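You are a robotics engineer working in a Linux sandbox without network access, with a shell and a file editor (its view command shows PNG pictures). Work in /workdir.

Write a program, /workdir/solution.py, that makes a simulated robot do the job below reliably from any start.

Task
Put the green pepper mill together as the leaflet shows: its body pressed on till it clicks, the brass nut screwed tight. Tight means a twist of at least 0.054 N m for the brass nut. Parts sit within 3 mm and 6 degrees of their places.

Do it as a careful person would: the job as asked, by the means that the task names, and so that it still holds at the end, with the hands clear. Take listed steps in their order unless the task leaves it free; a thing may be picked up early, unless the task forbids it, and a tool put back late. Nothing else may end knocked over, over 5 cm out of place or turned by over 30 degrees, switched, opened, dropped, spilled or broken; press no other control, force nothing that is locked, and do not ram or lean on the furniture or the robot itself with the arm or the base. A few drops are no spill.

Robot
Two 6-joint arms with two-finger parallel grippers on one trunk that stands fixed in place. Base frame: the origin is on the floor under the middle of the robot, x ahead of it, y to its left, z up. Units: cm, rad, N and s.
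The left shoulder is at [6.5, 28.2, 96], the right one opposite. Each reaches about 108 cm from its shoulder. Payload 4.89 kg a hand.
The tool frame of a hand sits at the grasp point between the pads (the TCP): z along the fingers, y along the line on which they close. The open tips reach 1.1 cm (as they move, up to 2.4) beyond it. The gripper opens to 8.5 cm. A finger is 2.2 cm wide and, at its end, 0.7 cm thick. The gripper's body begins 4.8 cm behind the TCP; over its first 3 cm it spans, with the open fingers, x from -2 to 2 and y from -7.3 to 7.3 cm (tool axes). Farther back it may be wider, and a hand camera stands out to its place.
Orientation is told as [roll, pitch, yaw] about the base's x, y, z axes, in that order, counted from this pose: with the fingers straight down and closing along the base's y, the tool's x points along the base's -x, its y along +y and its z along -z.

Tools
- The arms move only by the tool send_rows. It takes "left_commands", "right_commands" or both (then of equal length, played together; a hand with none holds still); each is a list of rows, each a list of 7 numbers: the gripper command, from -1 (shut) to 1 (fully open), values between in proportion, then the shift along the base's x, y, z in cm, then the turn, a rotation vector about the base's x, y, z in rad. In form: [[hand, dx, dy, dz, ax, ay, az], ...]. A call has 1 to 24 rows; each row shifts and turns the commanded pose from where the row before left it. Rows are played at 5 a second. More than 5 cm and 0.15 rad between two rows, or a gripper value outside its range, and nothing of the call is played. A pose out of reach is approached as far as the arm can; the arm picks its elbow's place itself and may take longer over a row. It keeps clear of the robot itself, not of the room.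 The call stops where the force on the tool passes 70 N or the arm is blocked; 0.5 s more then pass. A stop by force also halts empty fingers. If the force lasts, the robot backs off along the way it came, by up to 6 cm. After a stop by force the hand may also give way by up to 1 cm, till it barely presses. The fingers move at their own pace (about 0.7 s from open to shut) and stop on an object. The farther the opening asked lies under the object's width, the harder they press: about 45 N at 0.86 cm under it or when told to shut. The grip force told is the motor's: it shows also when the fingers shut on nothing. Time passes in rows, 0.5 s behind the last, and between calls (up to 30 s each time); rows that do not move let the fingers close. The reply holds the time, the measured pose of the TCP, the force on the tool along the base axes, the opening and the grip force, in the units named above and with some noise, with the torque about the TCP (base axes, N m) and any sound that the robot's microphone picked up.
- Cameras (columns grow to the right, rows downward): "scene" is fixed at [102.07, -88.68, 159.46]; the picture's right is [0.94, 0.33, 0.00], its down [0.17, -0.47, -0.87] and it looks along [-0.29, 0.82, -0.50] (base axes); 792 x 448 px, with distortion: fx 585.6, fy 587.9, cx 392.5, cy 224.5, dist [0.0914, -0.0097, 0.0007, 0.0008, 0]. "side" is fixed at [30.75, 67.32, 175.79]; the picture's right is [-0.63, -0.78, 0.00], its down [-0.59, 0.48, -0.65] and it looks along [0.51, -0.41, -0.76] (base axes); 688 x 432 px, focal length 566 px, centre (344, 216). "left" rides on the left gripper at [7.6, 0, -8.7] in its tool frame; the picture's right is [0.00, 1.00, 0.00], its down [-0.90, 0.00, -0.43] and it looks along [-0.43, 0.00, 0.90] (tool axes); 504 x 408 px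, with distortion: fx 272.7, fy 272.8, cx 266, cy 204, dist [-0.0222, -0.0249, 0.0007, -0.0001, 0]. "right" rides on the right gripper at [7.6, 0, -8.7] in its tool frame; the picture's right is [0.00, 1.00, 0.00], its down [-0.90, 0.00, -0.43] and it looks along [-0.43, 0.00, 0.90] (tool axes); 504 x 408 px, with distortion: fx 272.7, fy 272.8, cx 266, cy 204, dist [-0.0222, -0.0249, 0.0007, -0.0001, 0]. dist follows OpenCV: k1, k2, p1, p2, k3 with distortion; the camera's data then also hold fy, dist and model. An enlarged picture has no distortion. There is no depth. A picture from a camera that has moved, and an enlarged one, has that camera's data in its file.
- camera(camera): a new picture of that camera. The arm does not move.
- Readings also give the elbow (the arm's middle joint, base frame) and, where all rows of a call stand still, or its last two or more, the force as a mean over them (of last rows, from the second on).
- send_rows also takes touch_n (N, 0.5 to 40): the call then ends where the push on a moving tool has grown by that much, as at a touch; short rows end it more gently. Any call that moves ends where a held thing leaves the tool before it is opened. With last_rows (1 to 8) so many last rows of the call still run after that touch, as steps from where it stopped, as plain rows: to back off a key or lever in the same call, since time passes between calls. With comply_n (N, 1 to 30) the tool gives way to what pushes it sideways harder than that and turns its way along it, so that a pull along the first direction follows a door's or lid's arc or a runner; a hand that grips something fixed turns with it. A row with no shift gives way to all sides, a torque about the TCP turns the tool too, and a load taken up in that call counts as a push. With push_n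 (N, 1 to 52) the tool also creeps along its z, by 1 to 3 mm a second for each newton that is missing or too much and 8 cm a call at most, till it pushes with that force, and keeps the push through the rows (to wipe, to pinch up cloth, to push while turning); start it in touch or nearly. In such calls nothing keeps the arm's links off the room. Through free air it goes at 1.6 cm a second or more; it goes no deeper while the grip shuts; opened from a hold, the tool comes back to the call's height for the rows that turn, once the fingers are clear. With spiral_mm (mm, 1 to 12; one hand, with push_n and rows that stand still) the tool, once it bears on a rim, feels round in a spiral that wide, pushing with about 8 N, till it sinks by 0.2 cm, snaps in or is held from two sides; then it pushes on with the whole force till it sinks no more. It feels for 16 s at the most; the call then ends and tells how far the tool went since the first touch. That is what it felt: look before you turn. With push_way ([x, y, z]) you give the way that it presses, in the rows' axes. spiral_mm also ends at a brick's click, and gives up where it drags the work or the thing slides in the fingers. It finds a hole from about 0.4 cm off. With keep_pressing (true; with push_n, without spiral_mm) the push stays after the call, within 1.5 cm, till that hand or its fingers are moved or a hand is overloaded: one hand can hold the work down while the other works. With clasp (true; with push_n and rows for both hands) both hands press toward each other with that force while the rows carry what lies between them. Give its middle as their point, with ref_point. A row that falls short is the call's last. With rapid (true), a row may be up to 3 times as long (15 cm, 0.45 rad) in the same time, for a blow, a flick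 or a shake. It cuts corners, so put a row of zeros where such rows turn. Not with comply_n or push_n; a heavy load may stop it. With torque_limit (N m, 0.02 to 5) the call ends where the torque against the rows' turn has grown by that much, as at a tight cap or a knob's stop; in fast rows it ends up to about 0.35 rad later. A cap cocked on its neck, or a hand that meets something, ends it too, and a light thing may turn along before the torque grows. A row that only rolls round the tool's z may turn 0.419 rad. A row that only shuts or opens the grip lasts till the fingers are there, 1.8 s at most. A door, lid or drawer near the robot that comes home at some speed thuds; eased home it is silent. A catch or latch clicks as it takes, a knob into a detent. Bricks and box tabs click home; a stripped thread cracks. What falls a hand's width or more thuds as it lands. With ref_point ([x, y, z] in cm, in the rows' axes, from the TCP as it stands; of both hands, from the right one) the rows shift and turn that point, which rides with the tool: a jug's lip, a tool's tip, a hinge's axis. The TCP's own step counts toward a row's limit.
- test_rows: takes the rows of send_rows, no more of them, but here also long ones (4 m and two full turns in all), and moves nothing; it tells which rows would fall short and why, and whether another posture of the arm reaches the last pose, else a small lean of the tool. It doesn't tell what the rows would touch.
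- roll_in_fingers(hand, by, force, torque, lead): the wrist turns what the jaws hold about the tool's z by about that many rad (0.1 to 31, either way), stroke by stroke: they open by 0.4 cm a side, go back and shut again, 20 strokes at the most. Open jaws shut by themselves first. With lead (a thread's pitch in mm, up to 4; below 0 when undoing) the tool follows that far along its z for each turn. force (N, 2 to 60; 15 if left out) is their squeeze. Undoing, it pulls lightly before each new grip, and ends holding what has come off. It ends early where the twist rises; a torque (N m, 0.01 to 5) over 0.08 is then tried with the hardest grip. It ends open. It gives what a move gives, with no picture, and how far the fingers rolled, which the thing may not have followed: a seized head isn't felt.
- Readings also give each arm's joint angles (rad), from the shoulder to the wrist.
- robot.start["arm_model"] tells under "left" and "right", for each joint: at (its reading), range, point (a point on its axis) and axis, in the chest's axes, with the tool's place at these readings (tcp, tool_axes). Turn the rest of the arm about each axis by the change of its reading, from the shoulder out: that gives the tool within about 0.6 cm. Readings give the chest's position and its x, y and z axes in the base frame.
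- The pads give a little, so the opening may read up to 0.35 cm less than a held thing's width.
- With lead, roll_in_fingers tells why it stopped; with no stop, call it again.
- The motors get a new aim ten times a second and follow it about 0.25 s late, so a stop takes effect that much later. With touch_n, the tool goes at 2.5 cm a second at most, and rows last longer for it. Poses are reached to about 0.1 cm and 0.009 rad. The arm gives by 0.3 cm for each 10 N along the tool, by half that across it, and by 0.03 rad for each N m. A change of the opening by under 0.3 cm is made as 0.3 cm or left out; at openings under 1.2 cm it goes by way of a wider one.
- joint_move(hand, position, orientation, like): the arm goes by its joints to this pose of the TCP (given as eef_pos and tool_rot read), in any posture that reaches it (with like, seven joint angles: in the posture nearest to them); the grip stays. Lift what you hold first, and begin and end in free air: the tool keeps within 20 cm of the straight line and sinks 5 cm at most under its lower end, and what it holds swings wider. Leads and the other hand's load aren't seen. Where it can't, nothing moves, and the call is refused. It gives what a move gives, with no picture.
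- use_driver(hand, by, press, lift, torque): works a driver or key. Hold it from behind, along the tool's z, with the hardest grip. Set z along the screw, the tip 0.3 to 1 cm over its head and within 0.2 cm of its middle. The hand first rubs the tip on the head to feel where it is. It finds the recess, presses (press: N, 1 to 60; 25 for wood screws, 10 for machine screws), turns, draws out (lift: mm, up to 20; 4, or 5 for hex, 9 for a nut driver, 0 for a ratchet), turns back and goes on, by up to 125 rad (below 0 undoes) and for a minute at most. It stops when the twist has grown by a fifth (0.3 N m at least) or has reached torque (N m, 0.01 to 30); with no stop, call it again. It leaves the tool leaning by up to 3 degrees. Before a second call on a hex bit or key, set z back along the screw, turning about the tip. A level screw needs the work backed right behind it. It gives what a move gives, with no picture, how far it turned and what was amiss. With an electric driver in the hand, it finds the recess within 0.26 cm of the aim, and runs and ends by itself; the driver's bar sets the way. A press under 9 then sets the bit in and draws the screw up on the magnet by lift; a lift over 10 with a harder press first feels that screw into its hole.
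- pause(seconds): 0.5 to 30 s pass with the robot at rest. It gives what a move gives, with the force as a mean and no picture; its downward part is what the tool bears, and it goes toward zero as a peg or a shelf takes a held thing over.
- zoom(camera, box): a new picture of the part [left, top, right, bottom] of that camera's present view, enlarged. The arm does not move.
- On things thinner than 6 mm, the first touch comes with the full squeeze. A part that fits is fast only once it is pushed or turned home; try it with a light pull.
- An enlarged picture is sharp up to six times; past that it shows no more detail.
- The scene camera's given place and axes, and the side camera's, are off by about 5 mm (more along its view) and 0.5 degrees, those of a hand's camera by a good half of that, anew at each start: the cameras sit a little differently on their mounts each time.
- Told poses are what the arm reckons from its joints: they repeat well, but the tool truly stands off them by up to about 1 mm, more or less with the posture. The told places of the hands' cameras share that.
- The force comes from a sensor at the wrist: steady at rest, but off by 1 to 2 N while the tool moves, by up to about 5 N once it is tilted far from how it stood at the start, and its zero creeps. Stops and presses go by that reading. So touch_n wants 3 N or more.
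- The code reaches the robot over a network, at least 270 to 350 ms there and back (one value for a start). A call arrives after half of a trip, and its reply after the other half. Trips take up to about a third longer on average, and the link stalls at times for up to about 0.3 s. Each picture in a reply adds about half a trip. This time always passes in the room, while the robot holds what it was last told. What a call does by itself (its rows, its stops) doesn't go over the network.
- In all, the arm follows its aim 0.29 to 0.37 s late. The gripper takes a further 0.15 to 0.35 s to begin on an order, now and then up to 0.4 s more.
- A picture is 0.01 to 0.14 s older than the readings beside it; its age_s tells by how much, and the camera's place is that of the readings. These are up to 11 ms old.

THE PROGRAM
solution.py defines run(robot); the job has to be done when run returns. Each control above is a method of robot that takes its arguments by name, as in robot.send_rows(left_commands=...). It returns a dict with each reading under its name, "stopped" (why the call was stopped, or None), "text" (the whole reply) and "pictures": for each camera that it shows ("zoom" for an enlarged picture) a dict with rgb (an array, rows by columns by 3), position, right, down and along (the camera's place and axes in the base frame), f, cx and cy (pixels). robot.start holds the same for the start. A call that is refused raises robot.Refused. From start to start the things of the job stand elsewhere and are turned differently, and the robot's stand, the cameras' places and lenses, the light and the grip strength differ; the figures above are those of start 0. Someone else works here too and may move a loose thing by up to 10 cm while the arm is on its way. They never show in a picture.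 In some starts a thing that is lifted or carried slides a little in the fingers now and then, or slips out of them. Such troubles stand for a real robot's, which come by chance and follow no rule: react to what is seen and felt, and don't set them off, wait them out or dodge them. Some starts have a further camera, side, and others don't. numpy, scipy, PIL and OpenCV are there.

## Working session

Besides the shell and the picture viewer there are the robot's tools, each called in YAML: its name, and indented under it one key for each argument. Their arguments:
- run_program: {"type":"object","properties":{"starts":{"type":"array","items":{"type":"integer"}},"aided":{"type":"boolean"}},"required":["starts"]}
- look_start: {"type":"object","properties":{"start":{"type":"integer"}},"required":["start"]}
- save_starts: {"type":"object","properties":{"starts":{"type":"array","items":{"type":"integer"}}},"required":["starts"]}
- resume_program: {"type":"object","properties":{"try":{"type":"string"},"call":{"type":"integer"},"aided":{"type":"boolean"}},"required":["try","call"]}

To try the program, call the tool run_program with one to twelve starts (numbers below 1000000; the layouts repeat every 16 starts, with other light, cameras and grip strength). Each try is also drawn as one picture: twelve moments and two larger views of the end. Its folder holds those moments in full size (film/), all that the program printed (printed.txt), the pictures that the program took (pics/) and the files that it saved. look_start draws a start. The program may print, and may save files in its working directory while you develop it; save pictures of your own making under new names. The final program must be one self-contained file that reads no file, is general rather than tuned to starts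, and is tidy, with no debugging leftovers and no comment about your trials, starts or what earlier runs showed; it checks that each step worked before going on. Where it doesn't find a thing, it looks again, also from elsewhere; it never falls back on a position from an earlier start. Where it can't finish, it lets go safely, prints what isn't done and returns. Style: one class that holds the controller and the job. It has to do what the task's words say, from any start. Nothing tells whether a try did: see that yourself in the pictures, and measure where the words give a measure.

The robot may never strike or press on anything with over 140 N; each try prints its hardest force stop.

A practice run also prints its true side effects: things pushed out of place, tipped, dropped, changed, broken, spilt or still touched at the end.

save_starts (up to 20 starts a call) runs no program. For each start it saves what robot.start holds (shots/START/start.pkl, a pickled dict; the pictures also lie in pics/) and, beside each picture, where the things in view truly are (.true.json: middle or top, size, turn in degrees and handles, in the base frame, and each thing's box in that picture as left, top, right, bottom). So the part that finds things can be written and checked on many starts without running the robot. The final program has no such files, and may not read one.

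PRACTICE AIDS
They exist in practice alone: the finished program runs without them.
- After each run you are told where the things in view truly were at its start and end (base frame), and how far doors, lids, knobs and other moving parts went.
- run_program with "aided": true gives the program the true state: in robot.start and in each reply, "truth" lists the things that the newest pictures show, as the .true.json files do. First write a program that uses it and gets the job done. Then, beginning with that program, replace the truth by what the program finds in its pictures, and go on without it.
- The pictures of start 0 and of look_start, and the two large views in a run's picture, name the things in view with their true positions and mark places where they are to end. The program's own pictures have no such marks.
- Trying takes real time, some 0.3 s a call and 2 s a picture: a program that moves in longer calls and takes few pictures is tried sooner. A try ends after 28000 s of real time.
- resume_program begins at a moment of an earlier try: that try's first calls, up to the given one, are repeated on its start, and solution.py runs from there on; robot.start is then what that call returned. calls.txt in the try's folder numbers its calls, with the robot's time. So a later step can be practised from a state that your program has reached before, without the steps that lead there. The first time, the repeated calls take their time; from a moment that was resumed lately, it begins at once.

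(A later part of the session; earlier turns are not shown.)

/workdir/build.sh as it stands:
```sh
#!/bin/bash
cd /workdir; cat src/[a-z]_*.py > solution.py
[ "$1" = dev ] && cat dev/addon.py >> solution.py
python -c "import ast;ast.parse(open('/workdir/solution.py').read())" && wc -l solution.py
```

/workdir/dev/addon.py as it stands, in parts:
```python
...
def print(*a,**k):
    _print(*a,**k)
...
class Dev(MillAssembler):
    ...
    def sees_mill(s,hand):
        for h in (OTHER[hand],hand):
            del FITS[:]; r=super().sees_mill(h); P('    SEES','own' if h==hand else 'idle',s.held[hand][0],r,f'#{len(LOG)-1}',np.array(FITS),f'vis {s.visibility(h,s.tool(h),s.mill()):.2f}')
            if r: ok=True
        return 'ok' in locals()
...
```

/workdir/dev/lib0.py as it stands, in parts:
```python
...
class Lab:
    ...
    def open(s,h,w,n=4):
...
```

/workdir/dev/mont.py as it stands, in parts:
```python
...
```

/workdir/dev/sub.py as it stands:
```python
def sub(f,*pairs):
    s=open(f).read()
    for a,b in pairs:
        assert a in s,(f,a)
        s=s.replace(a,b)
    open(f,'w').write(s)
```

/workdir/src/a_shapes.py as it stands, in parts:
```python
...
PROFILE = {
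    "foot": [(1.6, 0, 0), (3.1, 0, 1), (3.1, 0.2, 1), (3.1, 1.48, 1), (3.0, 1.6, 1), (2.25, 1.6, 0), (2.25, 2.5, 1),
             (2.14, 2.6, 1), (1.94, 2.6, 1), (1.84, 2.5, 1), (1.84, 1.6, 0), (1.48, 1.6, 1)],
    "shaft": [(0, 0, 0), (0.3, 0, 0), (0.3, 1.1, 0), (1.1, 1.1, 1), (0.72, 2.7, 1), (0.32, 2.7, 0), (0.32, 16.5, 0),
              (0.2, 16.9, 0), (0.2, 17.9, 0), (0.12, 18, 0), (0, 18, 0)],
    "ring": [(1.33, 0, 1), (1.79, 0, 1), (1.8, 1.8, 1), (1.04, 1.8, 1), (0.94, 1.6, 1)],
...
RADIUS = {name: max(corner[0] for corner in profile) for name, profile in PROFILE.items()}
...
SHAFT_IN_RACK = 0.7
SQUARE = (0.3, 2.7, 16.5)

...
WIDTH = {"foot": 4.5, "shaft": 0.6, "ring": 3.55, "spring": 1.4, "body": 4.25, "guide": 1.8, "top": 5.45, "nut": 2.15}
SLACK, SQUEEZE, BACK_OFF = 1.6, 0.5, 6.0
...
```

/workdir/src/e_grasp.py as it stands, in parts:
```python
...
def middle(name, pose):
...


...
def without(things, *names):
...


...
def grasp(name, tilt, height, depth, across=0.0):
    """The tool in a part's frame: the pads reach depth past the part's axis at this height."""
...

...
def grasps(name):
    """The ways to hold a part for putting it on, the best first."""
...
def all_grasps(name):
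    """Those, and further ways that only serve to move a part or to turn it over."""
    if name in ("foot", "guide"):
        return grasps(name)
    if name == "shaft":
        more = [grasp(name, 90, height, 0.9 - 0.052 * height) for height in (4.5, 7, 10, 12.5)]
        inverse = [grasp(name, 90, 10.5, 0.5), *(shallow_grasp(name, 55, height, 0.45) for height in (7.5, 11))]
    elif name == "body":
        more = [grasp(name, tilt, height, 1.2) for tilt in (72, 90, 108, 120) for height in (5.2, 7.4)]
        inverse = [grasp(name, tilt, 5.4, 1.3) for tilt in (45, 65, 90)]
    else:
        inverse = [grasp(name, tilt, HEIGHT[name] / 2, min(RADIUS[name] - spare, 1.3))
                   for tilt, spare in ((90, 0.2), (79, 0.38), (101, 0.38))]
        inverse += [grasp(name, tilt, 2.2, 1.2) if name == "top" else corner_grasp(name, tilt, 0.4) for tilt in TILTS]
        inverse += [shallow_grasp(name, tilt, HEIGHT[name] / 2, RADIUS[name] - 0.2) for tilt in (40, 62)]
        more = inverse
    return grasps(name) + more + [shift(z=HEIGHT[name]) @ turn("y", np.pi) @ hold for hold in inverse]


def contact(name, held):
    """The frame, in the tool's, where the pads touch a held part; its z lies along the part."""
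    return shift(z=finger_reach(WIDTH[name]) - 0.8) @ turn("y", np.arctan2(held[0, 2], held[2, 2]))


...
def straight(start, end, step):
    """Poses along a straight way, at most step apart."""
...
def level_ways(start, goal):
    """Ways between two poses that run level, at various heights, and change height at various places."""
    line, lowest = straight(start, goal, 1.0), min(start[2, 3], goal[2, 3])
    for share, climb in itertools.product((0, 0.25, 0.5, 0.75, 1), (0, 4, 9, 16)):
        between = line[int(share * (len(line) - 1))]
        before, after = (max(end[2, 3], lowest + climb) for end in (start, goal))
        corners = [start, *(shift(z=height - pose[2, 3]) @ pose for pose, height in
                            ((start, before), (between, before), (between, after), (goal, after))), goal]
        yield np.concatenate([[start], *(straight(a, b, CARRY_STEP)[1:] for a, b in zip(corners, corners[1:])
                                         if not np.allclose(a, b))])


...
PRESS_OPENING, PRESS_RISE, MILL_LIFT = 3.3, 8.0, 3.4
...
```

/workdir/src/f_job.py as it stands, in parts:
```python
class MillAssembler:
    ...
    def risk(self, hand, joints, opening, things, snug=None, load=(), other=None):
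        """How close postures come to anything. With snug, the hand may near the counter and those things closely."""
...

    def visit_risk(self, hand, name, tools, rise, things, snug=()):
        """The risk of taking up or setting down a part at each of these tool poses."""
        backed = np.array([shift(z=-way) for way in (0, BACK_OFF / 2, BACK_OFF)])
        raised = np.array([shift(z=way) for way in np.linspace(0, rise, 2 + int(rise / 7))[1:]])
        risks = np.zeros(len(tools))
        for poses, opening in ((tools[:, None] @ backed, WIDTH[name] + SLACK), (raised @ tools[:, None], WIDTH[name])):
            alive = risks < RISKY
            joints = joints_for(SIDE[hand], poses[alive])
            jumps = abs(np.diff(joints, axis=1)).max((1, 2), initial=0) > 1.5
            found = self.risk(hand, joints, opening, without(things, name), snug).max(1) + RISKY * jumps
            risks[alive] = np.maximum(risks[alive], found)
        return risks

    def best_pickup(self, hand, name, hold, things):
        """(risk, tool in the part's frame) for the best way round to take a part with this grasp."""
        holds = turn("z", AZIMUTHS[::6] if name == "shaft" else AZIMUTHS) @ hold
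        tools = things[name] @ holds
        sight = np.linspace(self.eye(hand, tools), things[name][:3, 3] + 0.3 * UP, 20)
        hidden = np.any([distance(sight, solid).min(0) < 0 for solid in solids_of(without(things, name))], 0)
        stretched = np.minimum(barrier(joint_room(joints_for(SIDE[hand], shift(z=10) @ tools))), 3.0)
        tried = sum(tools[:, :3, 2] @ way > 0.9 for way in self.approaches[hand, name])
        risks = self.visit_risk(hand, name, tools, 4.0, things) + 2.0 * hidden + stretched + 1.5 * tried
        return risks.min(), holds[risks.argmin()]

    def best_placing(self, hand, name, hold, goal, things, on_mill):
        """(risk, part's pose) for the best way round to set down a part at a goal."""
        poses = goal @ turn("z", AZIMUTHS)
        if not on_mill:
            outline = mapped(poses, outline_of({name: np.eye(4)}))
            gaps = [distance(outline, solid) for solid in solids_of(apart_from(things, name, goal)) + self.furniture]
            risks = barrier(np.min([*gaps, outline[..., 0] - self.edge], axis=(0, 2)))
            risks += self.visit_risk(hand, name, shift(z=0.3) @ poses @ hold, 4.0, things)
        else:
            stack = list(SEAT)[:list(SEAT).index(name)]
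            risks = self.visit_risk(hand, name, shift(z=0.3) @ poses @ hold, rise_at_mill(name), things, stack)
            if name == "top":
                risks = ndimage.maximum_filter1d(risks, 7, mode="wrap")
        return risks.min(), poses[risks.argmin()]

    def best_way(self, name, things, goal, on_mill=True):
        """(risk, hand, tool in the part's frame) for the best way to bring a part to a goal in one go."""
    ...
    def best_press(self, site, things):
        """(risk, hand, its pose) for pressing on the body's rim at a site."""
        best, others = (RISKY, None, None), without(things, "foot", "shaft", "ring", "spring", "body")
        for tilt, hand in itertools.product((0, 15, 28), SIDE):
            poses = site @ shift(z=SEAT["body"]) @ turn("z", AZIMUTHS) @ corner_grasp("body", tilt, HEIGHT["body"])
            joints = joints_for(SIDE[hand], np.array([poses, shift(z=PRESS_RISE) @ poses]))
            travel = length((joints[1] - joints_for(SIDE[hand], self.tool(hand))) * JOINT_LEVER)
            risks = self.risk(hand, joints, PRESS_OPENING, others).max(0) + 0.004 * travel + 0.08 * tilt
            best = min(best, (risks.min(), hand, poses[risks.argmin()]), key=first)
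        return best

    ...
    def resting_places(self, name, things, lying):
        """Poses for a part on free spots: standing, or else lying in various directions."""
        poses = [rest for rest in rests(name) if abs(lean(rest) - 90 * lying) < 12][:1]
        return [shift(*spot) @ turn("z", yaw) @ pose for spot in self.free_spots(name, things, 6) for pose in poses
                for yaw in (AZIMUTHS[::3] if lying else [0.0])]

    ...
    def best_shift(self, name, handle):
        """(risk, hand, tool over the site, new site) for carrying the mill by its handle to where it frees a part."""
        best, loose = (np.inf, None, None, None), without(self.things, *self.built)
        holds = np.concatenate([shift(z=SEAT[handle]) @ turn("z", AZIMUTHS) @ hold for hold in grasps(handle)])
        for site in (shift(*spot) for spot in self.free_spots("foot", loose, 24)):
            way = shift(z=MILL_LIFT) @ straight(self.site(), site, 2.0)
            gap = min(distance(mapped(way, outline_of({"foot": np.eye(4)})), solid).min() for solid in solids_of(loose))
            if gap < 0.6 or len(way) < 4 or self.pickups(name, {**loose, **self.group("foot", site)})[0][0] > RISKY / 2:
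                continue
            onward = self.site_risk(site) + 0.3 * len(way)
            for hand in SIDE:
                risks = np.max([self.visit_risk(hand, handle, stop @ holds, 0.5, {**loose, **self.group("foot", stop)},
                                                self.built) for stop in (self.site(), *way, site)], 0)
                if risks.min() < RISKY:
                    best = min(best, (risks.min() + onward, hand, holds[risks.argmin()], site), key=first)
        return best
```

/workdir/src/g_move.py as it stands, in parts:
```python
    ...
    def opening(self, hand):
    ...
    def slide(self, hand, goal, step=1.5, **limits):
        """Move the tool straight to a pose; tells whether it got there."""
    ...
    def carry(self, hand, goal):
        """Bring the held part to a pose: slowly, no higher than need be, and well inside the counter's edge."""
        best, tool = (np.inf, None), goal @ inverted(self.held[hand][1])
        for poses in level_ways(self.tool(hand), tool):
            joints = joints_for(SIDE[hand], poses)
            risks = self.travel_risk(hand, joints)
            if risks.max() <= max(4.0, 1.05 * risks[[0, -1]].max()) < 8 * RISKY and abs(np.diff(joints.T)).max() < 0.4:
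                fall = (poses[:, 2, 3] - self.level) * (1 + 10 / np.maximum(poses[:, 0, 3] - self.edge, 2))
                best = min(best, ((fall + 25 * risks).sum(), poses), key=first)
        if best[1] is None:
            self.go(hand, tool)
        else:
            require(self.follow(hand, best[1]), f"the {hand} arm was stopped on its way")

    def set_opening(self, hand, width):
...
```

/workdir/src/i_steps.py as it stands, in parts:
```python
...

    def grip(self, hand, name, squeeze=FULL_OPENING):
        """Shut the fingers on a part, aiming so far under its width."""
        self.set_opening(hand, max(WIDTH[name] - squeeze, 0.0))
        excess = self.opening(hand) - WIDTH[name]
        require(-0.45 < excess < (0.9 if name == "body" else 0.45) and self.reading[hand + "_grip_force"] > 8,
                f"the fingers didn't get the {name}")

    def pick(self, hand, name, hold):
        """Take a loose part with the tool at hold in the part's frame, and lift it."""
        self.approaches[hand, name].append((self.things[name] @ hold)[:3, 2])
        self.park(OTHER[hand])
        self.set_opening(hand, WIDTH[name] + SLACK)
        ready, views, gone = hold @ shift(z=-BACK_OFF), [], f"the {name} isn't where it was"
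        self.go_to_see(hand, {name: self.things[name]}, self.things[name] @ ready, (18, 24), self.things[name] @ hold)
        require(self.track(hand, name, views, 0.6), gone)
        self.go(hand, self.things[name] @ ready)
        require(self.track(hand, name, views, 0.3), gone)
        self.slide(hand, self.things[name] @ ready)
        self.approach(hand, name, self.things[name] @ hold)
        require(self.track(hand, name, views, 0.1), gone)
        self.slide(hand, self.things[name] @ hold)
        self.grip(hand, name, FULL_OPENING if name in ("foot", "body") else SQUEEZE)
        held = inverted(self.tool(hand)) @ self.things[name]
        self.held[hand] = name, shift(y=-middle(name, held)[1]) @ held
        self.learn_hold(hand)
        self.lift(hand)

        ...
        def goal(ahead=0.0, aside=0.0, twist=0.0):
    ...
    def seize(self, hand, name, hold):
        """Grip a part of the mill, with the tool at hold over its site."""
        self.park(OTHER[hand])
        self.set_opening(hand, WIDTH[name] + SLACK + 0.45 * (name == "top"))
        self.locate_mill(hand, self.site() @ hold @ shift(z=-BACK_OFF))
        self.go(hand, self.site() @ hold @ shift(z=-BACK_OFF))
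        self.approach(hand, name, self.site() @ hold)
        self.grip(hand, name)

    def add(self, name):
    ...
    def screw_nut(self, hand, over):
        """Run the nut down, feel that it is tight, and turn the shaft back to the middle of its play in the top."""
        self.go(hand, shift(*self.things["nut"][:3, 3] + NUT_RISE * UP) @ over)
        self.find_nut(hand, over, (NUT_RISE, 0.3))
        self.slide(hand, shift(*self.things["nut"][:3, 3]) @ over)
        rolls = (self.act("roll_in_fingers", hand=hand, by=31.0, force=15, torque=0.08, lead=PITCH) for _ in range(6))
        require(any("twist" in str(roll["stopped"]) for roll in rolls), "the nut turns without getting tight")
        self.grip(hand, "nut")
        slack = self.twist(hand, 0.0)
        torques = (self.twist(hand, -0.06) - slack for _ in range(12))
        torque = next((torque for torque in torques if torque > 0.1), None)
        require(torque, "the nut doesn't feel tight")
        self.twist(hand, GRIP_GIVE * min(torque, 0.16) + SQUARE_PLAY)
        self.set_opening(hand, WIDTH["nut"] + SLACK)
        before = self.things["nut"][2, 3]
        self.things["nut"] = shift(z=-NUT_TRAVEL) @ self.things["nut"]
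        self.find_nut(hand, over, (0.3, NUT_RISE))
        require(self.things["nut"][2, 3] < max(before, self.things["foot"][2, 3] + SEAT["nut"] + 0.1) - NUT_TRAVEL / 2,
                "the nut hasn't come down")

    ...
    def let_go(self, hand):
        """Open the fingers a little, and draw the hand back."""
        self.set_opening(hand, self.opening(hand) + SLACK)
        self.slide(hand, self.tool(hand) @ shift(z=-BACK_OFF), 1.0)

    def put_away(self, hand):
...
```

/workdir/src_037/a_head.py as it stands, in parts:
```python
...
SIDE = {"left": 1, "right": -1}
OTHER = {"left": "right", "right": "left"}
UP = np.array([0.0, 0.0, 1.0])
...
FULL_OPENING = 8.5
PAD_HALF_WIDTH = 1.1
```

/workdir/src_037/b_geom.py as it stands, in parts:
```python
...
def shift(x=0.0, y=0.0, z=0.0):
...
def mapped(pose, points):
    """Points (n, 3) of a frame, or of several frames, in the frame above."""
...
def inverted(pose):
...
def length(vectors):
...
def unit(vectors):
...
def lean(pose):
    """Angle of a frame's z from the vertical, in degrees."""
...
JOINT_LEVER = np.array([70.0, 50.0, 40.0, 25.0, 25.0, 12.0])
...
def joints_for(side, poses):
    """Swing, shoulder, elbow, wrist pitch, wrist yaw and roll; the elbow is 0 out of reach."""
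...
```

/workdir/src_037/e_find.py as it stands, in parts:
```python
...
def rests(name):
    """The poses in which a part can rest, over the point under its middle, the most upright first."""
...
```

```bash
cd /workdir; grep -h "SLIP" runs/038_*/dbg.txt; grep -h "SEES" runs/038_*/dbg.txt | awk '{k=$2" "$3; gsub(/\[|\]/,"",$6); a[k]=a[k]" "$6"("$NF")"; if($4=="False")f[k]++} END{for(k in a)print k,f[k]+0,a[k]}' | sort | cut -c1-210; grep -c FALLBACK runs/038_*/dbg.txt | tr '\n' ' '; grep -h -B8 FALLBACK runs/038_*/dbg.txt | grep "pick\|FALL" | cut -c1-100
```

```text
    SLIP ring [87.28 19.3  94.1 ] lean 0 edge 67.5 3.01 0.0
    SLIP nut [83.18  1.05 98.09] lean 0 edge 67.5 1.66 0.0
    SLIP nut [83.87  0.43 94.14] lean 0 edge 67.5 1.63 0.0
    SLIP foot [62.8   1.36 98.03] lean 0 edge 52.75 0.0 33.1
    SLIP spring [76.48 -7.04 93.94] lean 0 edge 67.25 0.92 0.1
idle body 9  0.16(0.00) 0.15(0.00) 0.47(0.88) 0.24(0.02) 0.03(0.00) 0.22(0.08) 0.18(0.00) 0.44(0.00) 0.08(0.00) 0.46(0.03) 0.26(0.00) 0.11(0.00)
idle guide 9  0.29(0.00) 0.21(0.00) 0.59(0.00) 0.21(0.03) 0.05(0.00) 0.23(0.06) 0.22(0.00) 0.37(0.00) 0.07(0.00) 0.26(0.00) 0.07(0.00)
idle nut 9  0.27(0.04) 0.27(0.00) 0.51(0.71) 0.21(0.02) 0.04(0.00) 0.07(0.00) 0.22(0.00) 0.34(0.00) 0.06(0.00) 0.03(0.00) 0.07(0.00)
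idle ring 9  0.15(0.00) 0.09(0.03) 0.48(0.83) 0.25(0.03) 0.13(0.00) 0.25(0.11) 0.09(0.00) 0.47(0.00) 0.07(0.00) 0.32(0.15) 0.05(0.00) 0.17(0.04)
idle shaft 9  0.27(0.00) 0.12(0.08) 0.75(1.00) 0.42(0.08) 0.06(0.00) 0.44(0.08) 0.12(0.00) 0.59(0.08) 0.07(0.00) 0.54(0.46) 0.07(0.00) 0.31(0.21)
idle spring 9  0.15(0.00) 0.1(0.02) 0.48(0.86) 0.24(0.02) 0.14(0.00) 0.23(0.10) 0.18(0.00) 0.31(0.00) 0.08(0.00) 0.47(0.04) 0.24(0.00) 0.16(0.06)
idle top 9  0.27(0.00) 0.26(0.00) 0.61(0.00) 0.19(0.03) 0.05(0.00) 0.23(0.05) 0.22(0.00) 0.34(0.00) 0.06(0.00) 0.26(0.00) 0.06(0.00)
own body 0  0.77(0.09) 0.71(0.08) 0.78(0.12) 0.74(0.03) 0.7(0.12) 0.52(0.14) 0.68(0.12) 0.74(0.12) 0.57(0.10) 0.75(0.12) 0.72(0.12) 0.62(0.12)
own guide 0  0.54(0.98) 0.59(0.94) 0.62(0.94) 0.65(0.94) 0.58(0.99) 0.55(0.94) 0.56(0.94) 0.66(0.94) 0.63(0.94) 0.63(1.00) 0.59(1.00)
own nut 0  0.62(0.71) 0.47(1.00) 0.55(0.57) 0.5(0.99) 0.61(0.63) 0.47(1.00) 0.52(1.00) 0.56(0.97) 0.45(1.00) 0.56(1.00) 0.46(1.00)
own ring 0  0.66(0.39) 0.67(0.35) 0.66(0.36) 0.71(0.36) 0.71(0.29) 0.61(0.39) 0.6(0.36) 0.64(0.36) 0.57(0.35) 0.64(0.39) 0.62(0.36) 0.62(0.35)
own shaft 0  0.78(1.00) 0.79(1.00) 0.77(1.00) 0.82(1.00) 0.79(1.00) 0.76(1.00) 0.81(1.00) 0.81(1.00) 0.77(0.92) 0.79(1.00) 0.8(1.00) 0.79(1.00)
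own spring 0  0.6(0.35) 0.6(0.32) 0.75(0.31) 0.7(0.32) 0.59(0.39) 0.64(0.38) 0.63(0.36) 0.72(0.29) 0.6(0.32) 0.67(0.36) 0.66(0.36) 0.59(0.32)
own top 0  0.55(0.97) 0.57(0.87) 0.6(0.97) 0.74(0.54) 0.55(0.96) 0.5(0.89) 0.49(0.96) 0.58(0.96) 0.59(0.97) 0.61(0.87) 0.49(0.97)
runs/038_start112/dbg.txt:3 runs/038_start113/dbg.txt:1 runs/038_start114/dbg.txt:1 runs/038_start115/dbg.txt:2 runs/038_start116/dbg.txt:0 runs/038_start117/dbg.txt:0 runs/038_start118/dbg.txt:0 runs/038_start119/dbg.txt:1 runs/038_start120/dbg.txt:1 runs/038_start121/dbg.txt:0 runs/038_start124/dbg.txt:0 runs/038_start126/dbg.txt:2 [36|62] pick foot left tilt 0 world 0 [82.61  7.34 94.16]
    carry FALLBACK 10 rows; from [82.67  7.38 98.03] z [20. 15.  9.]
[137|248] pick ring right tilt 42 world 42 [86.9  18.48 93.62]
    carry FALLBACK 20 rows; from [87.01 18.58 97.71] z [23. 23. 24. 24. 24.]
[279|529] pick top left tilt 20 world 20 [72.66  3.45 93.02]
    carry FALLBACK 14 rows; from [72.64  3.65 97.01] z [30. 28. 27. 25.]
[211|404] pick top right tilt 0 world 0 [71.96 11.02 93.05]
    carry FALLBACK 8 rows; from [72.12 10.98 96.94] z [25. 24.]
[266|512] pick nut right tilt 40 world 40 [84.36 22.55 92.88]
    carry FALLBACK 16 rows; from [84.26 22.56 96.97] z [26. 25. 25. 24.]
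[33|50] pick foot right tilt 0 world 0 [78.02 -2.51 93.98]
    carry FALLBACK 17 rows; from [78.06 -2.31 97.84] z [30. 25. 19. 13.  8.]
[124|229] pick spring right tilt 20 world 20 [71.62 -5.57 93.06]
    carry FALLBACK 35 rows; from [71.56 -5.34 97.02] z [12. 11. 10.  9.  9.  8.  8.  7.  7.]
[35|57] pick foot right tilt 20 world 20 [76.4   5.52 94.17]
    carry FALLBACK 15 rows; from [76.52  5.67 98.19] z [26. 21. 16. 11.]
[39|82] pick shaft right tilt 40 world 40 [ 72.27 -17.06  98.81]
    carry FALLBACK 13 rows; from [ 72.45 -17.   102.  ] z [17. 16. 16. 15.]
[35|62] pick foot right tilt 20 world 20 [85.72  5.86 94.36]
    carry FALLBACK 17 rows; from [85.85  5.73 98.28] z [26. 22. 17. 13.  8.]
[183|341] pick body left tilt 90 world 15 [84.99 15.96 93.82]
    carry FALLBACK 5 rows; from [84.83 16.08 97.96] z [14.  9.]
```

```bash
cd /workdir; grep -n "guide\|Trouble\|==" runs/038_start121/dbg.txt | cut -c1-140 | head -50
```

```text
1:[0|0] == map_counter
6:[31|53] identify guide True #17+1 [0.73 0.73 0.57] err[-0.2   0.06  0.02] lean 0/0
10:[35|63] == place_foot
19:Trouble: the foot slipped out of the fingers.
24:[71|138] identify guide True #35+2 [0.66 0.66 0.37] err[-0.21  0.22  0.16] lean 180/180
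29:[74|138] == add shaft
45:[105|203] == add ring
61:[137|264] == add spring
67:Trouble: the spring isn't where it was.
71:[165|316] identify guide True #76+1 [0.68 0.68] err[-0.16  0.26  0.15] lean 180/180
100:[218|429] == add body
116:[252|494] == press_body
121:[264|523] == add guide
122:Trouble: no hand can get at the guide.
125:[281|560] identify guide True #113+1 [0.69 0.69] err[-0.19  0.26  0.14] lean 180/180
127:Trouble: no hand can get at the guide.
130:[297|594] identify guide True #122+1 [0.68 0.68] err[-0.22  0.15  0.15] lean 180/180
132:Trouble: no hand can get at the guide.
135:[313|626] identify guide True #131+1 [0.68 0.68] err[-0.2   0.27  0.18] lean 180/180
137:Trouble: no hand can get at the guide.
140:[329|660] identify guide True #140+1 [0.68 0.68] err[-0.2   0.14  0.18] lean 180/180
142:Trouble: no hand can get at the guide.
143:Not done: put on the guide, put on the top, put on the nut, tighten the nut.
144:[330|660] == clear_hands
```

View /workdir/runs/038_start121/film.png

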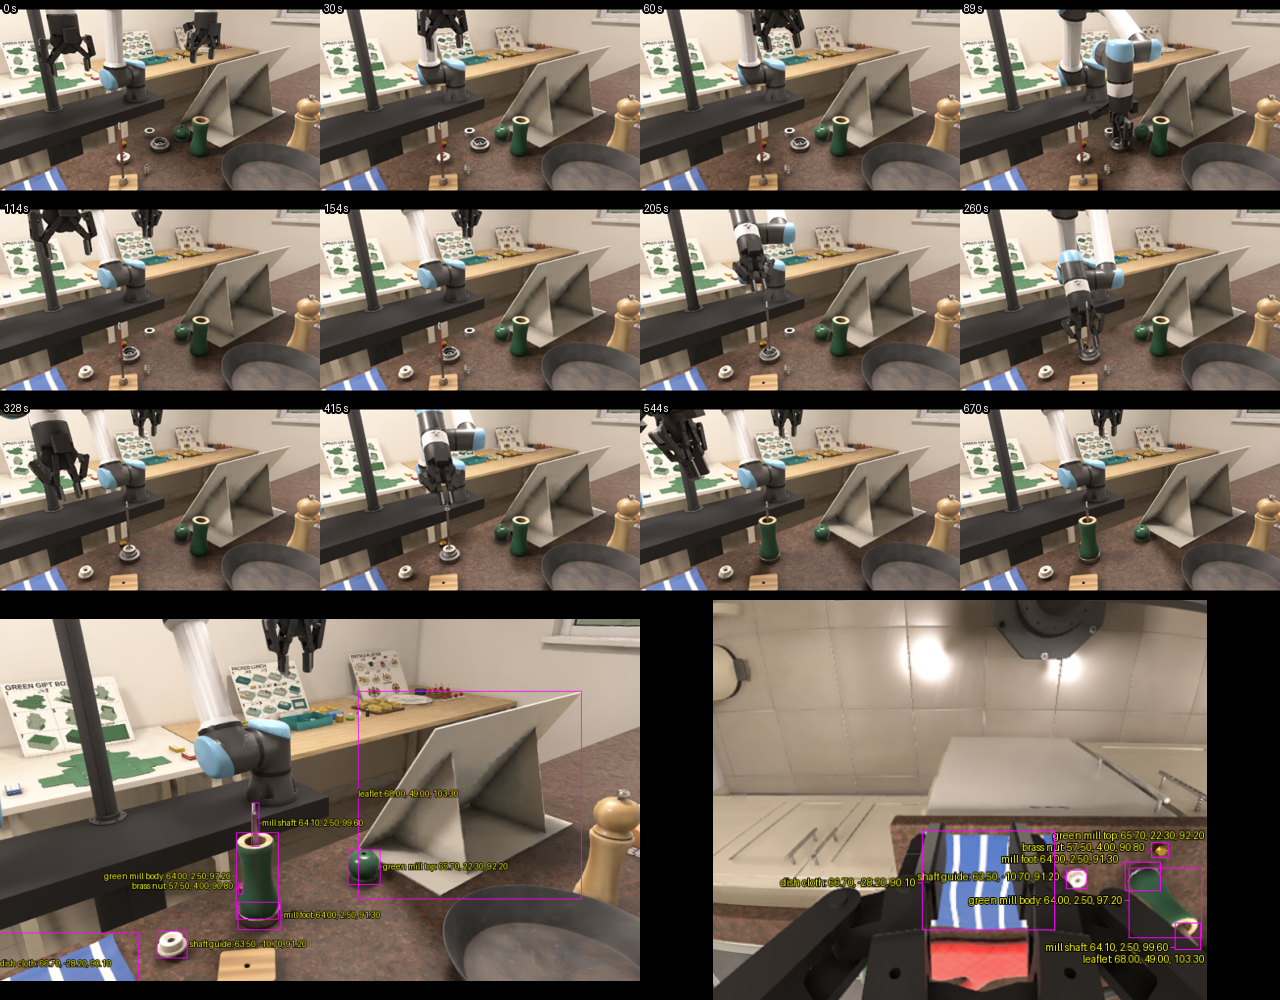

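```bash
cd /workdir; grep -n "WIDTH\[" src/*.py | cut -c1-170; grep -n "def rests" -A28 src/*.py | cut -c1-150; cat dev/t_mc.py; cat dev/common.py; cat dev/opt.py
```

```text
src/e_grasp.py:54:    return shift(z=height) @ pointing(tilt, 0) @ shift(-across, 0, depth - finger_reach(WIDTH[name]))
src/e_grasp.py:107:    return shift(z=finger_reach(WIDTH[name]) - 0.8) @ turn("y", np.arctan2(held[0, 2], held[2, 2]))
src/f_job.py:47:        for poses, opening in ((tools[:, None] @ backed, WIDTH[name] + SLACK), (raised @ tools[:, None], WIDTH[name])):
src/f_job.py:112:            turning = np.median(self.risk(hand, postures, WIDTH["nut"] + SLACK, without(things, "nut"), SEAT).max(0))
src/f_job.py:113:            points, radii = arm_spheres(hand, joints[::3], WIDTH["nut"] + SLACK)
src/g_move.py:59:            if self.reading[hand + "_grip_force"] < 4 or self.opening(hand) < 0.4 * WIDTH[name]:
src/i_steps.py:9:        self.set_opening(hand, max(WIDTH[name] - squeeze, 0.0))
src/i_steps.py:10:        excess = self.opening(hand) - WIDTH[name]
src/i_steps.py:18:        self.set_opening(hand, WIDTH[name] + SLACK)
src/i_steps.py:68:        self.set_opening(hand, WIDTH[name] + SLACK)
src/i_steps.py:193:        self.set_opening(hand, WIDTH[name] + SLACK + 0.45 * (name == "top"))
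src/i_steps.py:258:        self.set_opening(hand, WIDTH["nut"] + SLACK)
src/i_steps.py:284:        self.set_opening(hand, WIDTH["nut"] + SLACK)
src/e_find.py:146:def rests(name):
src/e_find.py-147-    """The poses in which a part can rest, over the point under its middle, the most upright first."""
src/e_find.py-148-    outline = np.array([(s * r, z) for r, z, _ in PROFILE[name] for s in (-1, 1)], np.float32)
src/e_find.py-149-    hull = cv2.convexHull(outline)[:, 0].astype(float)
src/e_find.py-150-    middle, poses = np.array([0, HEIGHT[name] / 2]), {}
src/e_find.py-151-    for start, end in zip(hull, np.roll(hull, -1, 0)):
src/e_find.py-152-        way = unit(end - start)
src/e_find.py-153-        normal = np.array([way[1], -way[0]])
src/e_find.py-154-        if normal[0] > -1e-6 and -0.3 < (middle - start) @ way < length(end - start) + 0.3:
src/e_find.py-155-            angle = np.arctan2(abs(normal[0]), -normal[1])
src/e_find.py-156-            poses[angle] = shift(z=(start - middle) @ normal) @ turn("y", angle) @ shift(z=-middle[1])
src/e_find.py-157-    poses = [poses[angle] for angle in sorted(poses)]
src/e_find.py-158-    return {"shaft": list(filter(is_lying, poses)), "spring": poses[:2]}.get(name, poses)
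# t_mc.py seed count mode(move|drop) [part]: planner against random displacements
exec(open('/workdir/dev/common.py').read())
import os
seed,count,mode=int(sys.argv[1]),int(sys.argv[2]),sys.argv[3]; only=sys.argv[4:] 
R={}
for r in sorted(glob.glob('/workdir/runs/03[0-9]_start*')+glob.glob('/workdir/runs/02[67]_start*')):
    ns=sorted(int(f.split('state')[1][:-4]) for f in glob.glob(r+'/state*.pkl'))
    if len(ns)>=10: R[int(r.split('start')[1])%16]=(os.path.basename(r),{len(pickle.load(open(f'{r}/state{n}.pkl','rb'))['built']):n for n in ns})
def case(k):
    rng=np.random.default_rng(k); r,ns=R[rng.choice(list(R))]; name=rng.choice(only or ORDER).item()
    J=job_from(r,ns[1+ORDER.index(name)]); assert J.built[-1]==list(SEAT)[ORDER.index(name)]
    old=J.things[name]
    for _ in range(500):
        a=rng.uniform(0,6.3); d=rng.uniform(4,10) if mode=='move' else rng.uniform(0,12)
        if mode=='move' and name!='shaft': p=shift(d*np.cos(a),d*np.sin(a))@old
        else:
            c=middle(name,old if rng.random()<.6 else J.things['foot']); rs=[q for q in rests(name) if round(lean(q)) in (0,80,89,90,91,93,178,180) and (name not in('guide','body','foot') or lean(q)<(100 if name=='body' else 10))]
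            p=shift(c[0]+d*np.cos(a),c[1]+d*np.sin(a),J.level)@turn('z',rng.uniform(0,6.3))@rs[rng.integers(len(rs))]
        o=outline_of({name:p})
        if o[:,0].min()>J.edge+1 and o[:,0].max()<J.edge+31 and min(distance(o,s).min() for s in solids_of(without(J.things,name))+J.furniture[2:])>(1.5 if mode=='move' else .3): break
    if name=='spring' and p[0,2]>0.1: p=p@shift(z=2.4)@turn('y',np.pi)
    J.things[name]=p; J.fence_off(outline_of(without(J.things,'rack'))[:,0].max()); return r,J,name
def plan(J,name):
    moves=[]
    J.pick=lambda hand,part,hold:moves.append(part); J.put_down=lambda hand,goal:J.things.update({moves[-1]:goal})
    def sm(name):
        r,hand,hold,site=J.best_shift(name,'body' if 'body' in J.built else 'foot'); require(hand,'no'); moves.append(f'mill {length((site-J.site())[:3,3]):.0f}cm {r:.0f}'); J.things.update(J.group('foot',site))
    J.shift_mill=sm
    for left in (5,4,3,2,1,0):
        risk,hand,hold=J.best_way(name,J.things,J.things['foot']@shift(z=SEAT[name]))
        if hand: return True,moves
        if not left: return False,moves
        try: J.make_way(name)
        except RuntimeError: return False,moves
if count:
  from collections import Counter
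  C=Counter()
  for k in range(seed,seed+count) if count>0 else eval(os.environ['K']):
    r,J,name=case(k); p=J.things[name]; t=time.time()
    gaps={n:round(min(distance(outline_of({name:p}),s).min() for s in solids_of({n:q})),1) for n,q in without(J.things,name,*J.built[1:]).items()}
    gaps['leaf']=round(min([distance(outline_of({name:p}),s).min() for s in J.furniture[2:]]+[99]),1)
    ok,moves=plan(J,name); C[name,ok]+=1; C['moves',len(moves)]+=1
    if not ok or time.time()-t>60 or 'mill' in str(moves): print(ok,k,r,name,f'lean {lean(p):.0f}',(middle(name,p)-J.things['foot'][:3,3])[:2].round(0),f'x {middle(name,p)[0]:.0f}',{n:float(g) for n,g in gaps.items() if g<4},moves,f'{time.time()-t:.0f}s',flush=True)
  print(sorted((k[0],k[1],v) for k,v in C.items()))
import pickle,sys,time,glob
sys.path.insert(0,'/workdir/dev')
from mont import mont
for f in sorted(glob.glob('/workdir/src/[a-e]_*.py')): exec(compile(open(f).read(),f,'exec'))
np.set_printoptions(precision=2,suppress=True,linewidth=170)
def asview(p,fix=np.eye(4)):
    v=dict(p); T=np.eye(4); T[:3,:]=np.stack([p['right'],p['down'],p['along'],p['position']],-1)
    T[:3,:3]=Rotation.from_matrix(T[:3,:3]).as_matrix()
    v['told']=T; v['pose']=T@fix
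    if 'tool' not in v:
        v['hand']=h=p['cam']
        if h in SIDE: P,R,o=p['arm_'+h]; t=np.eye(4); t[:3,:3]=R; t[:3,3]=P; v['tool']=t; v['opening']=o
    if p.get('dist') is not None:
        K=np.array([[p['f'],0,p['cx']-.5],[0,p.get('fy',p['f']),p['cy']-.5],[0,0,1]]); K2=K.copy(); K2[1,1]=p['f']
        v['rgb']=cv2.undistort(p['rgb'],K,np.array(p['dist']),None,K2)
    return v
def load(r): return [asview(p) for p in pickle.load(open(f'/workdir/runs/{r}/log.pkl','rb'))]
def overlay(v,shape,pose,hiders=(),scale=1,gamma=.75,col=(255,0,0)):
    im=(255*(v['rgb']/255.)**gamma).astype(np.uint8)
    if scale!=1: im=cv2.resize(im,None,fx=scale,fy=scale,interpolation=cv2.INTER_CUBIC)
    P,_=shown_edges(shape,pose,v,hiders); c,r,_=project(v,P)
    for a,b in zip(c,r): cv2.circle(im,(int(((a+.5)*scale-.5)*16),int(((b+.5)*scale-.5)*16)),20,col,-1,cv2.LINE_AA,4)
    return im
NAME={'mill foot':'foot','mill shaft':'shaft','grinding ring':'ring','mill spring':'spring','green mill body':'body','shaft guide':'guide','green mill top':'top','brass nut':'nut','shaft rack':'rack'}
def survey(s):
    cal=pickle.load(open('/workdir/dev/cal.pkl','rb')); l=load(f'016_start{s}')
    for v in l: v['pose']=v['told']@cal[s,v['hand'],'full'][0]
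    return [v for v in l if v['tag'].startswith('full')],l[-1]['truth']
def log(r):
    L=pickle.load(open(f'/workdir/runs/{r}/log.pkl','rb'))
    for v in L:
        v['rgb']=cv2.imdecode(v['jpg'],1); v['hiders']=hand_solids(v['tool'],v['opening'])
    return L
def crop(im,c,r,half,scale=1):
    im=np.pad(im,((half,half),(half,half),(0,0))); c,r=int(np.clip(c,0,im.shape[1]-2*half)),int(np.clip(r,0,im.shape[0]-2*half)); return im[r:r+2*half,c:c+2*half]
def job_from(run,n,tools=None,openings=None):
    g=globals()
    exec(''.join(open(f).read() for f in sorted(glob.glob('/workdir/src/[f-z]_*.py'))),g)
    J=g['MillAssembler'].__new__(g['MillAssembler']); J.__dict__.update(pickle.load(open(f'/workdir/runs/{run}/state{n}.pkl','rb')))
    class R: start=pickle.load(open('/workdir/shots/0/start.pkl','rb'))
    J.approaches={k:[] for k in itertools.product(SIDE,SEAT)}; J.daring=1.0; J.robot=R; J.T=dict(HOME); J.O=dict.fromkeys(SIDE,8.5); J.tool=lambda h:J.T[h]; J.opening=lambda h:J.O[h]
    return J
def surveyed(r):
    L=log(r); V=[]
    for h,a in (('right',0),('left',6)):
        vs=L[a:a+5]; later=[v for v in L[a+6:] if v['hand']==h and v['counter tones'] is not None]
        if later:
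            w=later[0]; E=inverted(w['told'])@w['pose']; ct=w['counter tones']
        else:
            E,lev,_=calibrate(vs,90); grid=level_grid(np.arange(68, 88, 0.5), np.arange(-20, 20, 0.5), 90)
            ct=np.median(np.concatenate([x[y] for x,y in (from_above(v,tones(v),grid) for v in vs)]),0)
        for v in vs: v['pose']=v['told']@E; v['counter tones']=ct
        V+=vs
    return L,V
# opt.py "dict(...)" [RUN N]: dev build with options, resuming from runs/RUN/stateN.pkl
import sys,subprocess,pickle,base64,glob,json,numpy as np
subprocess.run(['/workdir/build.sh','dev']); o=eval(sys.argv[1])
if len(sys.argv)>2:
    r,n=sys.argv[2],int(sys.argv[3]); S=pickle.load(open(f'/workdir/runs/{r}/state{n}.pkl','rb'))
    ns=sorted(int(f.split('state')[1][:-4]) for f in glob.glob(f'/workdir/runs/{r}/state*.pkl'))
    pics={h:json.load(open(f'/workdir/runs/{r}/pics/000_{h}.json')) for h in('left','right')}
    o.update(skip=S.pop('steps',ns.index(n)+1),n=n,state=base64.b64encode(pickle.dumps((S,pics))).decode())
    if 'more' in o: o['last']=o['skip']+o['more']
s=open('/workdir/solution.py').read(); open('/workdir/solution.py','w').write(s.replace('#OPT','OPT='+repr(o)))
```

```bash
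cd /workdir; python3 - <<'E'
import sys; sys.path.insert(0,'dev')
from sub import sub
sub('src/e_grasp.py',('''    if name in ("foot", "guide"):
        return grasps(name)
''','''    if name == "foot":
        return grasps(name)
    if name == "guide":
        ways = ((33, 0), (-33, 0), (15, 0), (-15, 0), (103, 0), (-103, 0), (118, -0.3), (-131, 0.3))
        return grasps(name) + [grasp(name, tilt, FLANGE, 0.7, across) for tilt, across in ways]
'''),('''def contact(name''','''def width_in(name, hold):
    """How wide a part is between the pads; to be turned over, the guide is held by its flange."""
    pad = mapped(hold, np.array([(x, 0, z) for x in (-PAD_HALF_WIDTH, PAD_HALF_WIDTH) for z in (0, 2.4)]))
    return 2 * RADIUS[name] if name == "guide" and pad[:, 2].min() < FLANGE else WIDTH[name]


def contact(name'''),
('''    """Ways between two poses that run level, at various heights, and change height at various places."""
    line, lowest = straight(start, goal, 1.0), min(start[2, 3], goal[2, 3])
    for share, climb in itertools.product((0, 0.25, 0.5, 0.75, 1), (0, 4, 9, 16)):
        between = line[int(share * (len(line) - 1))]
''','''    """Ways between two poses that run level, at various heights, and turn and change height at various places."""
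    line, lowest = straight(start, goal, 1.0), min(start[2, 3], goal[2, 3])
    across = unit(np.cross(UP, (goal - start)[:3, 3]))
    for share, climb, aside in itertools.product((0, 0.25, 0.5, 0.75, 1), (0, 4, 9, 16), (0, 6, -6, 12, -12)):
        between = shift(*aside * across) @ line[int(share * (len(line) - 1))]
'''))
sub('src/a_shapes.py',("SQUARE = (0.3","FLANGE = 1.35\nSQUARE = (0.3"))
sub('src/f_job.py',('''    def visit_risk(self, hand, name, tools, rise, things, snug=()):
        """The risk of taking up or setting down a part at each of these tool poses."""
''','''    def visit_risk(self, hand, name, places, holds, rise, things, snug=()):
        """The risk of taking up or setting down a part, for each of its places or of the tool's poses on it."""
        tools, width = places @ holds, width_in(name, holds.reshape(-1, 4, 4)[0])
'''),("((tools[:, None] @ backed, WIDTH[name] + SLACK), (raised @ tools[:, None], WIDTH[name]))","((tools[:, None] @ backed, width + SLACK), (raised @ tools[:, None], width))"),
('''        risks = self.visit_risk(hand, name, tools, 4.0, things) + 2.0 * hidden + stretched + 1.5 * tried
''','''        risks = self.visit_risk(hand, name, things[name], holds, 4.0, things) + 2.0 * hidden + stretched + 1.5 * tried
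'''),("shift(z=0.3) @ poses @ hold,","shift(z=0.3) @ poses, hold,"),
("stop @ holds, 0.5,","stop, holds, 0.5,"),
("abs(lean(rest) - 90 * lying) < 12]","abs(lean(rest) - 90 * lying) < 25]"),
('''                risks = ndimage.maximum_filter1d(risks, 7, mode="wrap")
''','''                risks = ndimage.maximum_filter1d(risks, 7, mode="wrap")
        if hand in self.held:
            risks += 0.004 * self.travel(hand, poses @ hold)
'''),
('''            travel = length((joints[1] - joints_for(SIDE[hand], self.tool(hand))) * JOINT_LEVER)
            risks = self.risk(hand, joints, PRESS_OPENING, others).max(0) + 0.004 * travel + 0.08 * tilt
''','''            risks = self.risk(hand, joints, PRESS_OPENING, others).max(0) + 0.08 * tilt
            risks += 0.004 * self.travel(hand, poses)
'''),
('''    def best_pickup(self''','''    def travel(self, hand, tools):
        """How far an arm has to move to each of these tool poses."""
        return length((joints_for(SIDE[hand], tools) - joints_for(SIDE[hand], self.tool(hand))) * JOINT_LEVER)

    def best_pickup(self'''))
sub('src/g_move.py',('''        """Bring the held part to a pose: slowly, no higher than need be, and well inside the counter's edge."""
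        best, tool = (np.inf, None), goal @ inverted(self.held[hand][1])
''','''        """Bring the held part to a pose: slowly, low, well inside the counter's edge and not over other parts."""
        name, held = self.held[hand]
        best, tool = (np.inf, None), goal @ inverted(held)
        others = np.array([middle(*item)[:2] for item in without(self.things, name, *self.built[1:]).items()])
'''),('''                fall = (poses[:, 2, 3] - self.level) * (1 + 10 / np.maximum(poses[:, 0, 3] - self.edge, 2))
                best = min(best, ((fall + 25 * risks).sum(), poses), key=first)
''','''                places = (poses @ held)[:, :3, 3]
                crowding = np.exp(-(length(places[:, None, :2] - others) / (RADIUS[name] + 2)) ** 2).sum(1)
                harm = (places[:, 2] - self.level) * (1 + 10 / np.maximum(places[:, 0] - self.edge, 2) + 4 * crowding)
                best = min(best, ((harm + 25 * risks).sum(), poses), key=first)
'''))
sub('src/i_steps.py',('''    def grip(self, hand, name, squeeze=FULL_OPENING):
        """Shut the fingers on a part, aiming so far under its width."""
        self.set_opening(hand, max(WIDTH[name] - squeeze, 0.0))
        excess = self.opening(hand) - WIDTH[name]
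''','''    def grip(self, hand, name, width, gently=False):
        self.set_opening(hand, width - SQUEEZE if gently else 0.0)
        excess = self.opening(hand) - width
'''),('''        self.set_opening(hand, WIDTH[name] + SLACK)
        ready,''','''        self.set_opening(hand, width_in(name, hold) + SLACK)
        ready,'''),
('''self.grip(hand, name, FULL_OPENING if name in ("foot", "body") else SQUEEZE)''','''self.grip(hand, name, width_in(name, hold), gently=name not in ("foot", "body"))'''),
('''        self.set_opening(hand, WIDTH[name] + SLACK)
        self.slide(hand, self.tool(hand) @ shift(z=-BACK_OFF))
''','''        self.set_opening(hand, self.opening(hand) + SLACK)
        self.slide(hand, self.tool(hand) @ shift(z=-BACK_OFF))
'''),
("        self.grip(hand, name)\n","        self.grip(hand, name, WIDTH[name])\n"),('self.grip(hand, "nut")','self.grip(hand, "nut", WIDTH["nut"])'))
sub('dev/addon.py',("for h in (OTHER[hand],hand):","for h in (hand,):"))
E
grep -n "visit_risk" src/*.py dev/*.py | cut -c1-150; awk 'length>120' src/*.py; python3 - <<'E'
exec(open('/workdir/dev/common.py').read())
for n in PROFILE: print(n,[round(lean(r)) for r in rests(n)])
print([width_in('guide',h) for h in all_grasps('guide')])
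E
```

```text
src/f_job.py:42:    def visit_risk(self, hand, name, places, holds, rise, things, snug=()):
src/f_job.py:68:        risks = self.visit_risk(hand, name, things[name], holds, 4.0, things) + 2.0 * hidden + stretched + 1.5 * tried
src/f_job.py:78:            risks += self.visit_risk(hand, name, shift(z=0.3) @ poses, hold, 4.0, things)
src/f_job.py:81:            risks = self.visit_risk(hand, name, shift(z=0.3) @ poses, hold, rise_at_mill(name), things, stack)
src/f_job.py:198:                risks = np.max([self.visit_risk(hand, handle, stop, holds, 0.5, {**loose, **self.group("foot", stop)},
dev/sol_019.py:781:    def visit_risk(self, hand, name, tools, rise, things, snug=()):
dev/sol_019.py:797:        risks = self.visit_risk(hand, name, things[name] @ holds, 4.0, things)
dev/sol_019.py:804:            risks = self.visit_risk(hand, name, poses @ hold, 4.0, things)
dev/sol_019.py:807:            risks = self.visit_risk(hand, name, shift(z=0.3) @ poses @ hold, rise_at_mill(name), things, stack)
dev/sol_022.py:807:    def visit_risk(self, hand, name, tools, rise, things, snug=()):
dev/sol_022.py:823:        risks = self.visit_risk(hand, name, things[name] @ holds, 4.0, things)
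dev/sol_022.py:830:            risks = self.visit_risk(hand, name, poses @ hold, 4.0, things)
dev/sol_022.py:833:            risks = self.visit_risk(hand, name, shift(z=0.3) @ poses @ hold, rise_at_mill(name), things, stack)
foot [0, 90, 180]
shaft [93]
ring [0, 90, 180]
spring [0, 90]
body [0, 91, 180]
guide [0, 43, 67, 90, 138, 180]
top [0, 80, 102, 133, 163, 178]
nut [0, 89, 128, 180]
[1.8, 1.8, 1.8, 1.8, 1.8, 1.8, 1.8, 1.8, 3.8, 3.8, 3.8, 3.8, 3.8, 3.8, 3.8, 3.8]
```

```bash
cd /workdir; python3 - <<'E'
import sys; sys.path.insert(0,'dev')
from sub import sub
sub('dev/t_mc.py',("rs=[q for q in rests(name) if round(lean(q)) in (0,80,89,90,91,93,178,180) and (name not in('guide','body','foot') or lean(q)<(100 if name=='body' else 10))]","rs=[q for q in rests(name) if round(lean(q)) in eval(os.environ.get('LEAN','(0,67,80,89,90,91,93,138,178,180)'))]"),
("if not ok or time","if os.environ.get('V') or not ok or time"))
E
(V=1 LEAN="(180,)" timeout 550 python3 dev/t_mc.py 0 8 drop guide > /tmp/a.txt 2>&1 &  V=1 LEAN="(67,138)" timeout 550 python3 dev/t_mc.py 20 10 drop guide > /tmp/b.txt 2>&1; wait); cut -c1-170 /tmp/a.txt /tmp/b.txt
```

```text
True 0 035_start111 guide lean 180 [-15.  -5.] x 62 {} ['guide'] 1s
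True 1 038_start120 guide lean 180 [-13.  10.] x 59 {'top': 3.2} ['guide'] 1s
True 2 035_start111 guide lean 180 [-16.  -8.] x 62 {} ['guide'] 1s
False 3 038_start126 guide lean 180 [ 3. 16.] x 76 {'top': 0.7, 'nut': 0.6} [] 8s
True 4 035_start109 guide lean 180 [ 3. 15.] x 72 {'top': 2.9, 'nut': 0.5} ['guide'] 1s
True 5 038_start124 guide lean 180 [6. 8.] x 80 {} ['guide'] 1s
True 6 038_start120 guide lean 180 [ 7. -8.] x 82 {} ['mill 8cm 12', 'guide'] 13s
True 7 037_start121 guide lean 180 [-0.  9.] x 60 {'foot': 3.7, 'nut': 1.3} ['guide'] 1s
[('guide', False, 1), ('guide', True, 7), ('moves', 0, 1), ('moves', 1, 6), ('moves', 2, 1)]
True 20 038_start116 guide lean 138 [9. 3.] x 83 {} ['guide'] 1s
True 21 038_start117 guide lean 138 [ -4. -14.] x 67 {'rack': 1.7} ['guide'] 1s
True 22 038_start126 guide lean 138 [1. 6.] x 74 {'foot': 0.6} ['guide'] 4s
True 23 038_start112 guide lean 138 [-7. -2.] x 70 {'foot': 1.8} ['mill 9cm 12', 'guide'] 14s
True 24 038_start119 guide lean 67 [-12.   9.] x 66 {} [] 0s
True 25 031_start42 guide lean 67 [3. 8.] x 67 {'foot': 3.2} [] 0s
True 26 035_start111 guide lean 67 [-14.  -3.] x 63 {} [] 0s
True 27 038_start112 guide lean 138 [-3.  8.] x 71 {} ['guide'] 4s
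True 28 038_start124 guide lean 138 [ 2. 15.] x 76 {'foot': 2.3} ['mill 9cm 14', 'guide'] 12s
True 29 038_start116 guide lean 67 [ 2. 21.] x 75 {'leaf': 3.8} ['guide'] 1s
[('guide', True, 10), ('moves', 0, 3), ('moves', 1, 5), ('moves', 2, 2)]
```

```bash
cd /workdir; ls runs/038_start121/state*; python3 dev/opt.py "dict()" 038_start121 264
```

```text
runs/038_start121/state105.pkl
runs/038_start121/state137.pkl
runs/038_start121/state218.pkl
runs/038_start121/state252.pkl
runs/038_start121/state264.pkl
runs/038_start121/state331.pkl
runs/038_start121/state35.pkl
runs/038_start121/state74.pkl
2061 solution.py
```

resume_program:
  try: "038_start121"
  call: 264
  aided: true

```text
start 121: the program ran to its end; ended at 1040 s after 184 calls; force stops 0; side effects: none; picture: runs/039_start121/film.png
truly, at the start (base frame, cm): mill foot middle [65.4, 13.0, 91.3], turned 62.0 degrees; mill shaft middle [73.6, -5.1, 99.7], turned -122.0 degrees; grinding ring middle [57.2, 14.9, 90.9], turned 162.0 degrees; mill spring middle [72.6, 2.8, 91.2], turned 71.0 degrees; shaft guide middle [64.1, 0.4, 91.3], turned 71.0 degrees; green mill top middle [65.7, 22.3, 92.2], turned 9.0 degrees; green mill body middle [74.7, 21.1, 95.6], turned -87.0 degrees; brass nut middle [57.5, 4.0, 90.8], turned -60.0 degrees; leaflet middle [68.0, 49.0, 103.3], turned -90.0 degrees; salt mill nut middle [93.0, 44.0, 108.4], turned to 0.0 degrees (shut 0.0, open 180.0); salt mill head middle [93.0, 44.0, 105.2], turned to 0.0 degrees (shut 0.0, open 360.0); shaft rack middle [73.6, -5.1, 90.9], turned -122.0 degrees; salt mill middle [93.0, 44.0, 96.3], turned -90.0 degrees; dish cloth middle [66.7, -28.2, 90.1], its own corners [[54.6, -15.8, 90.3], [54.1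, -39.5, 90.1], [78.0, -40.1, 90.1], [78.5, -16.4, 90.1]], 100% lying open
truly, at the end (base frame, cm): mill foot middle [64.0, 2.5, 91.3], turned 59.0 degrees; mill shaft middle [64.0, 2.5, 99.6], turned -111.0 degrees; grinding ring middle [64.0, 2.5, 92.5], turned 145.0 degrees; mill spring middle [64.1, 2.4, 94.4], turned 59.0 degrees; shaft guide middle [64.0, 2.5, 102.9], turned 49.0 degrees; green mill top middle [64.1, 2.5, 105.3], turned -20.0 degrees; green mill body middle [64.0, 2.5, 97.2], turned -136.0 degrees; brass nut middle [64.0, 2.5, 108.3], turned -69.0 degrees; leaflet middle [68.0, 49.0, 103.3], turned -90.0 degrees; dish cloth middle [66.7, -28.2, 90.1], its own corners [[54.6, -15.8, 90.3], [54.1, -39.5, 90.1], [78.0, -40.1, 90.1], [78.5, -16.4, 90.1]], 100% lying open
truly, parts that move: salt mill nut turns from 0 (shut) to 180 (open) degrees: 0 at the start, 0 to 0 on the way, 0 at the end; salt mill head turns from 0 (shut) to 360 (open) degrees: 0 at the start, 0 to 0 on the way, 0 at the end; kettle switch turns from 0 (shut) to 14 (open) degrees: 0 at the start, 0 to 0 on the way, 0 at the end
Trouble: the guide didn't stay where it was put.
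```

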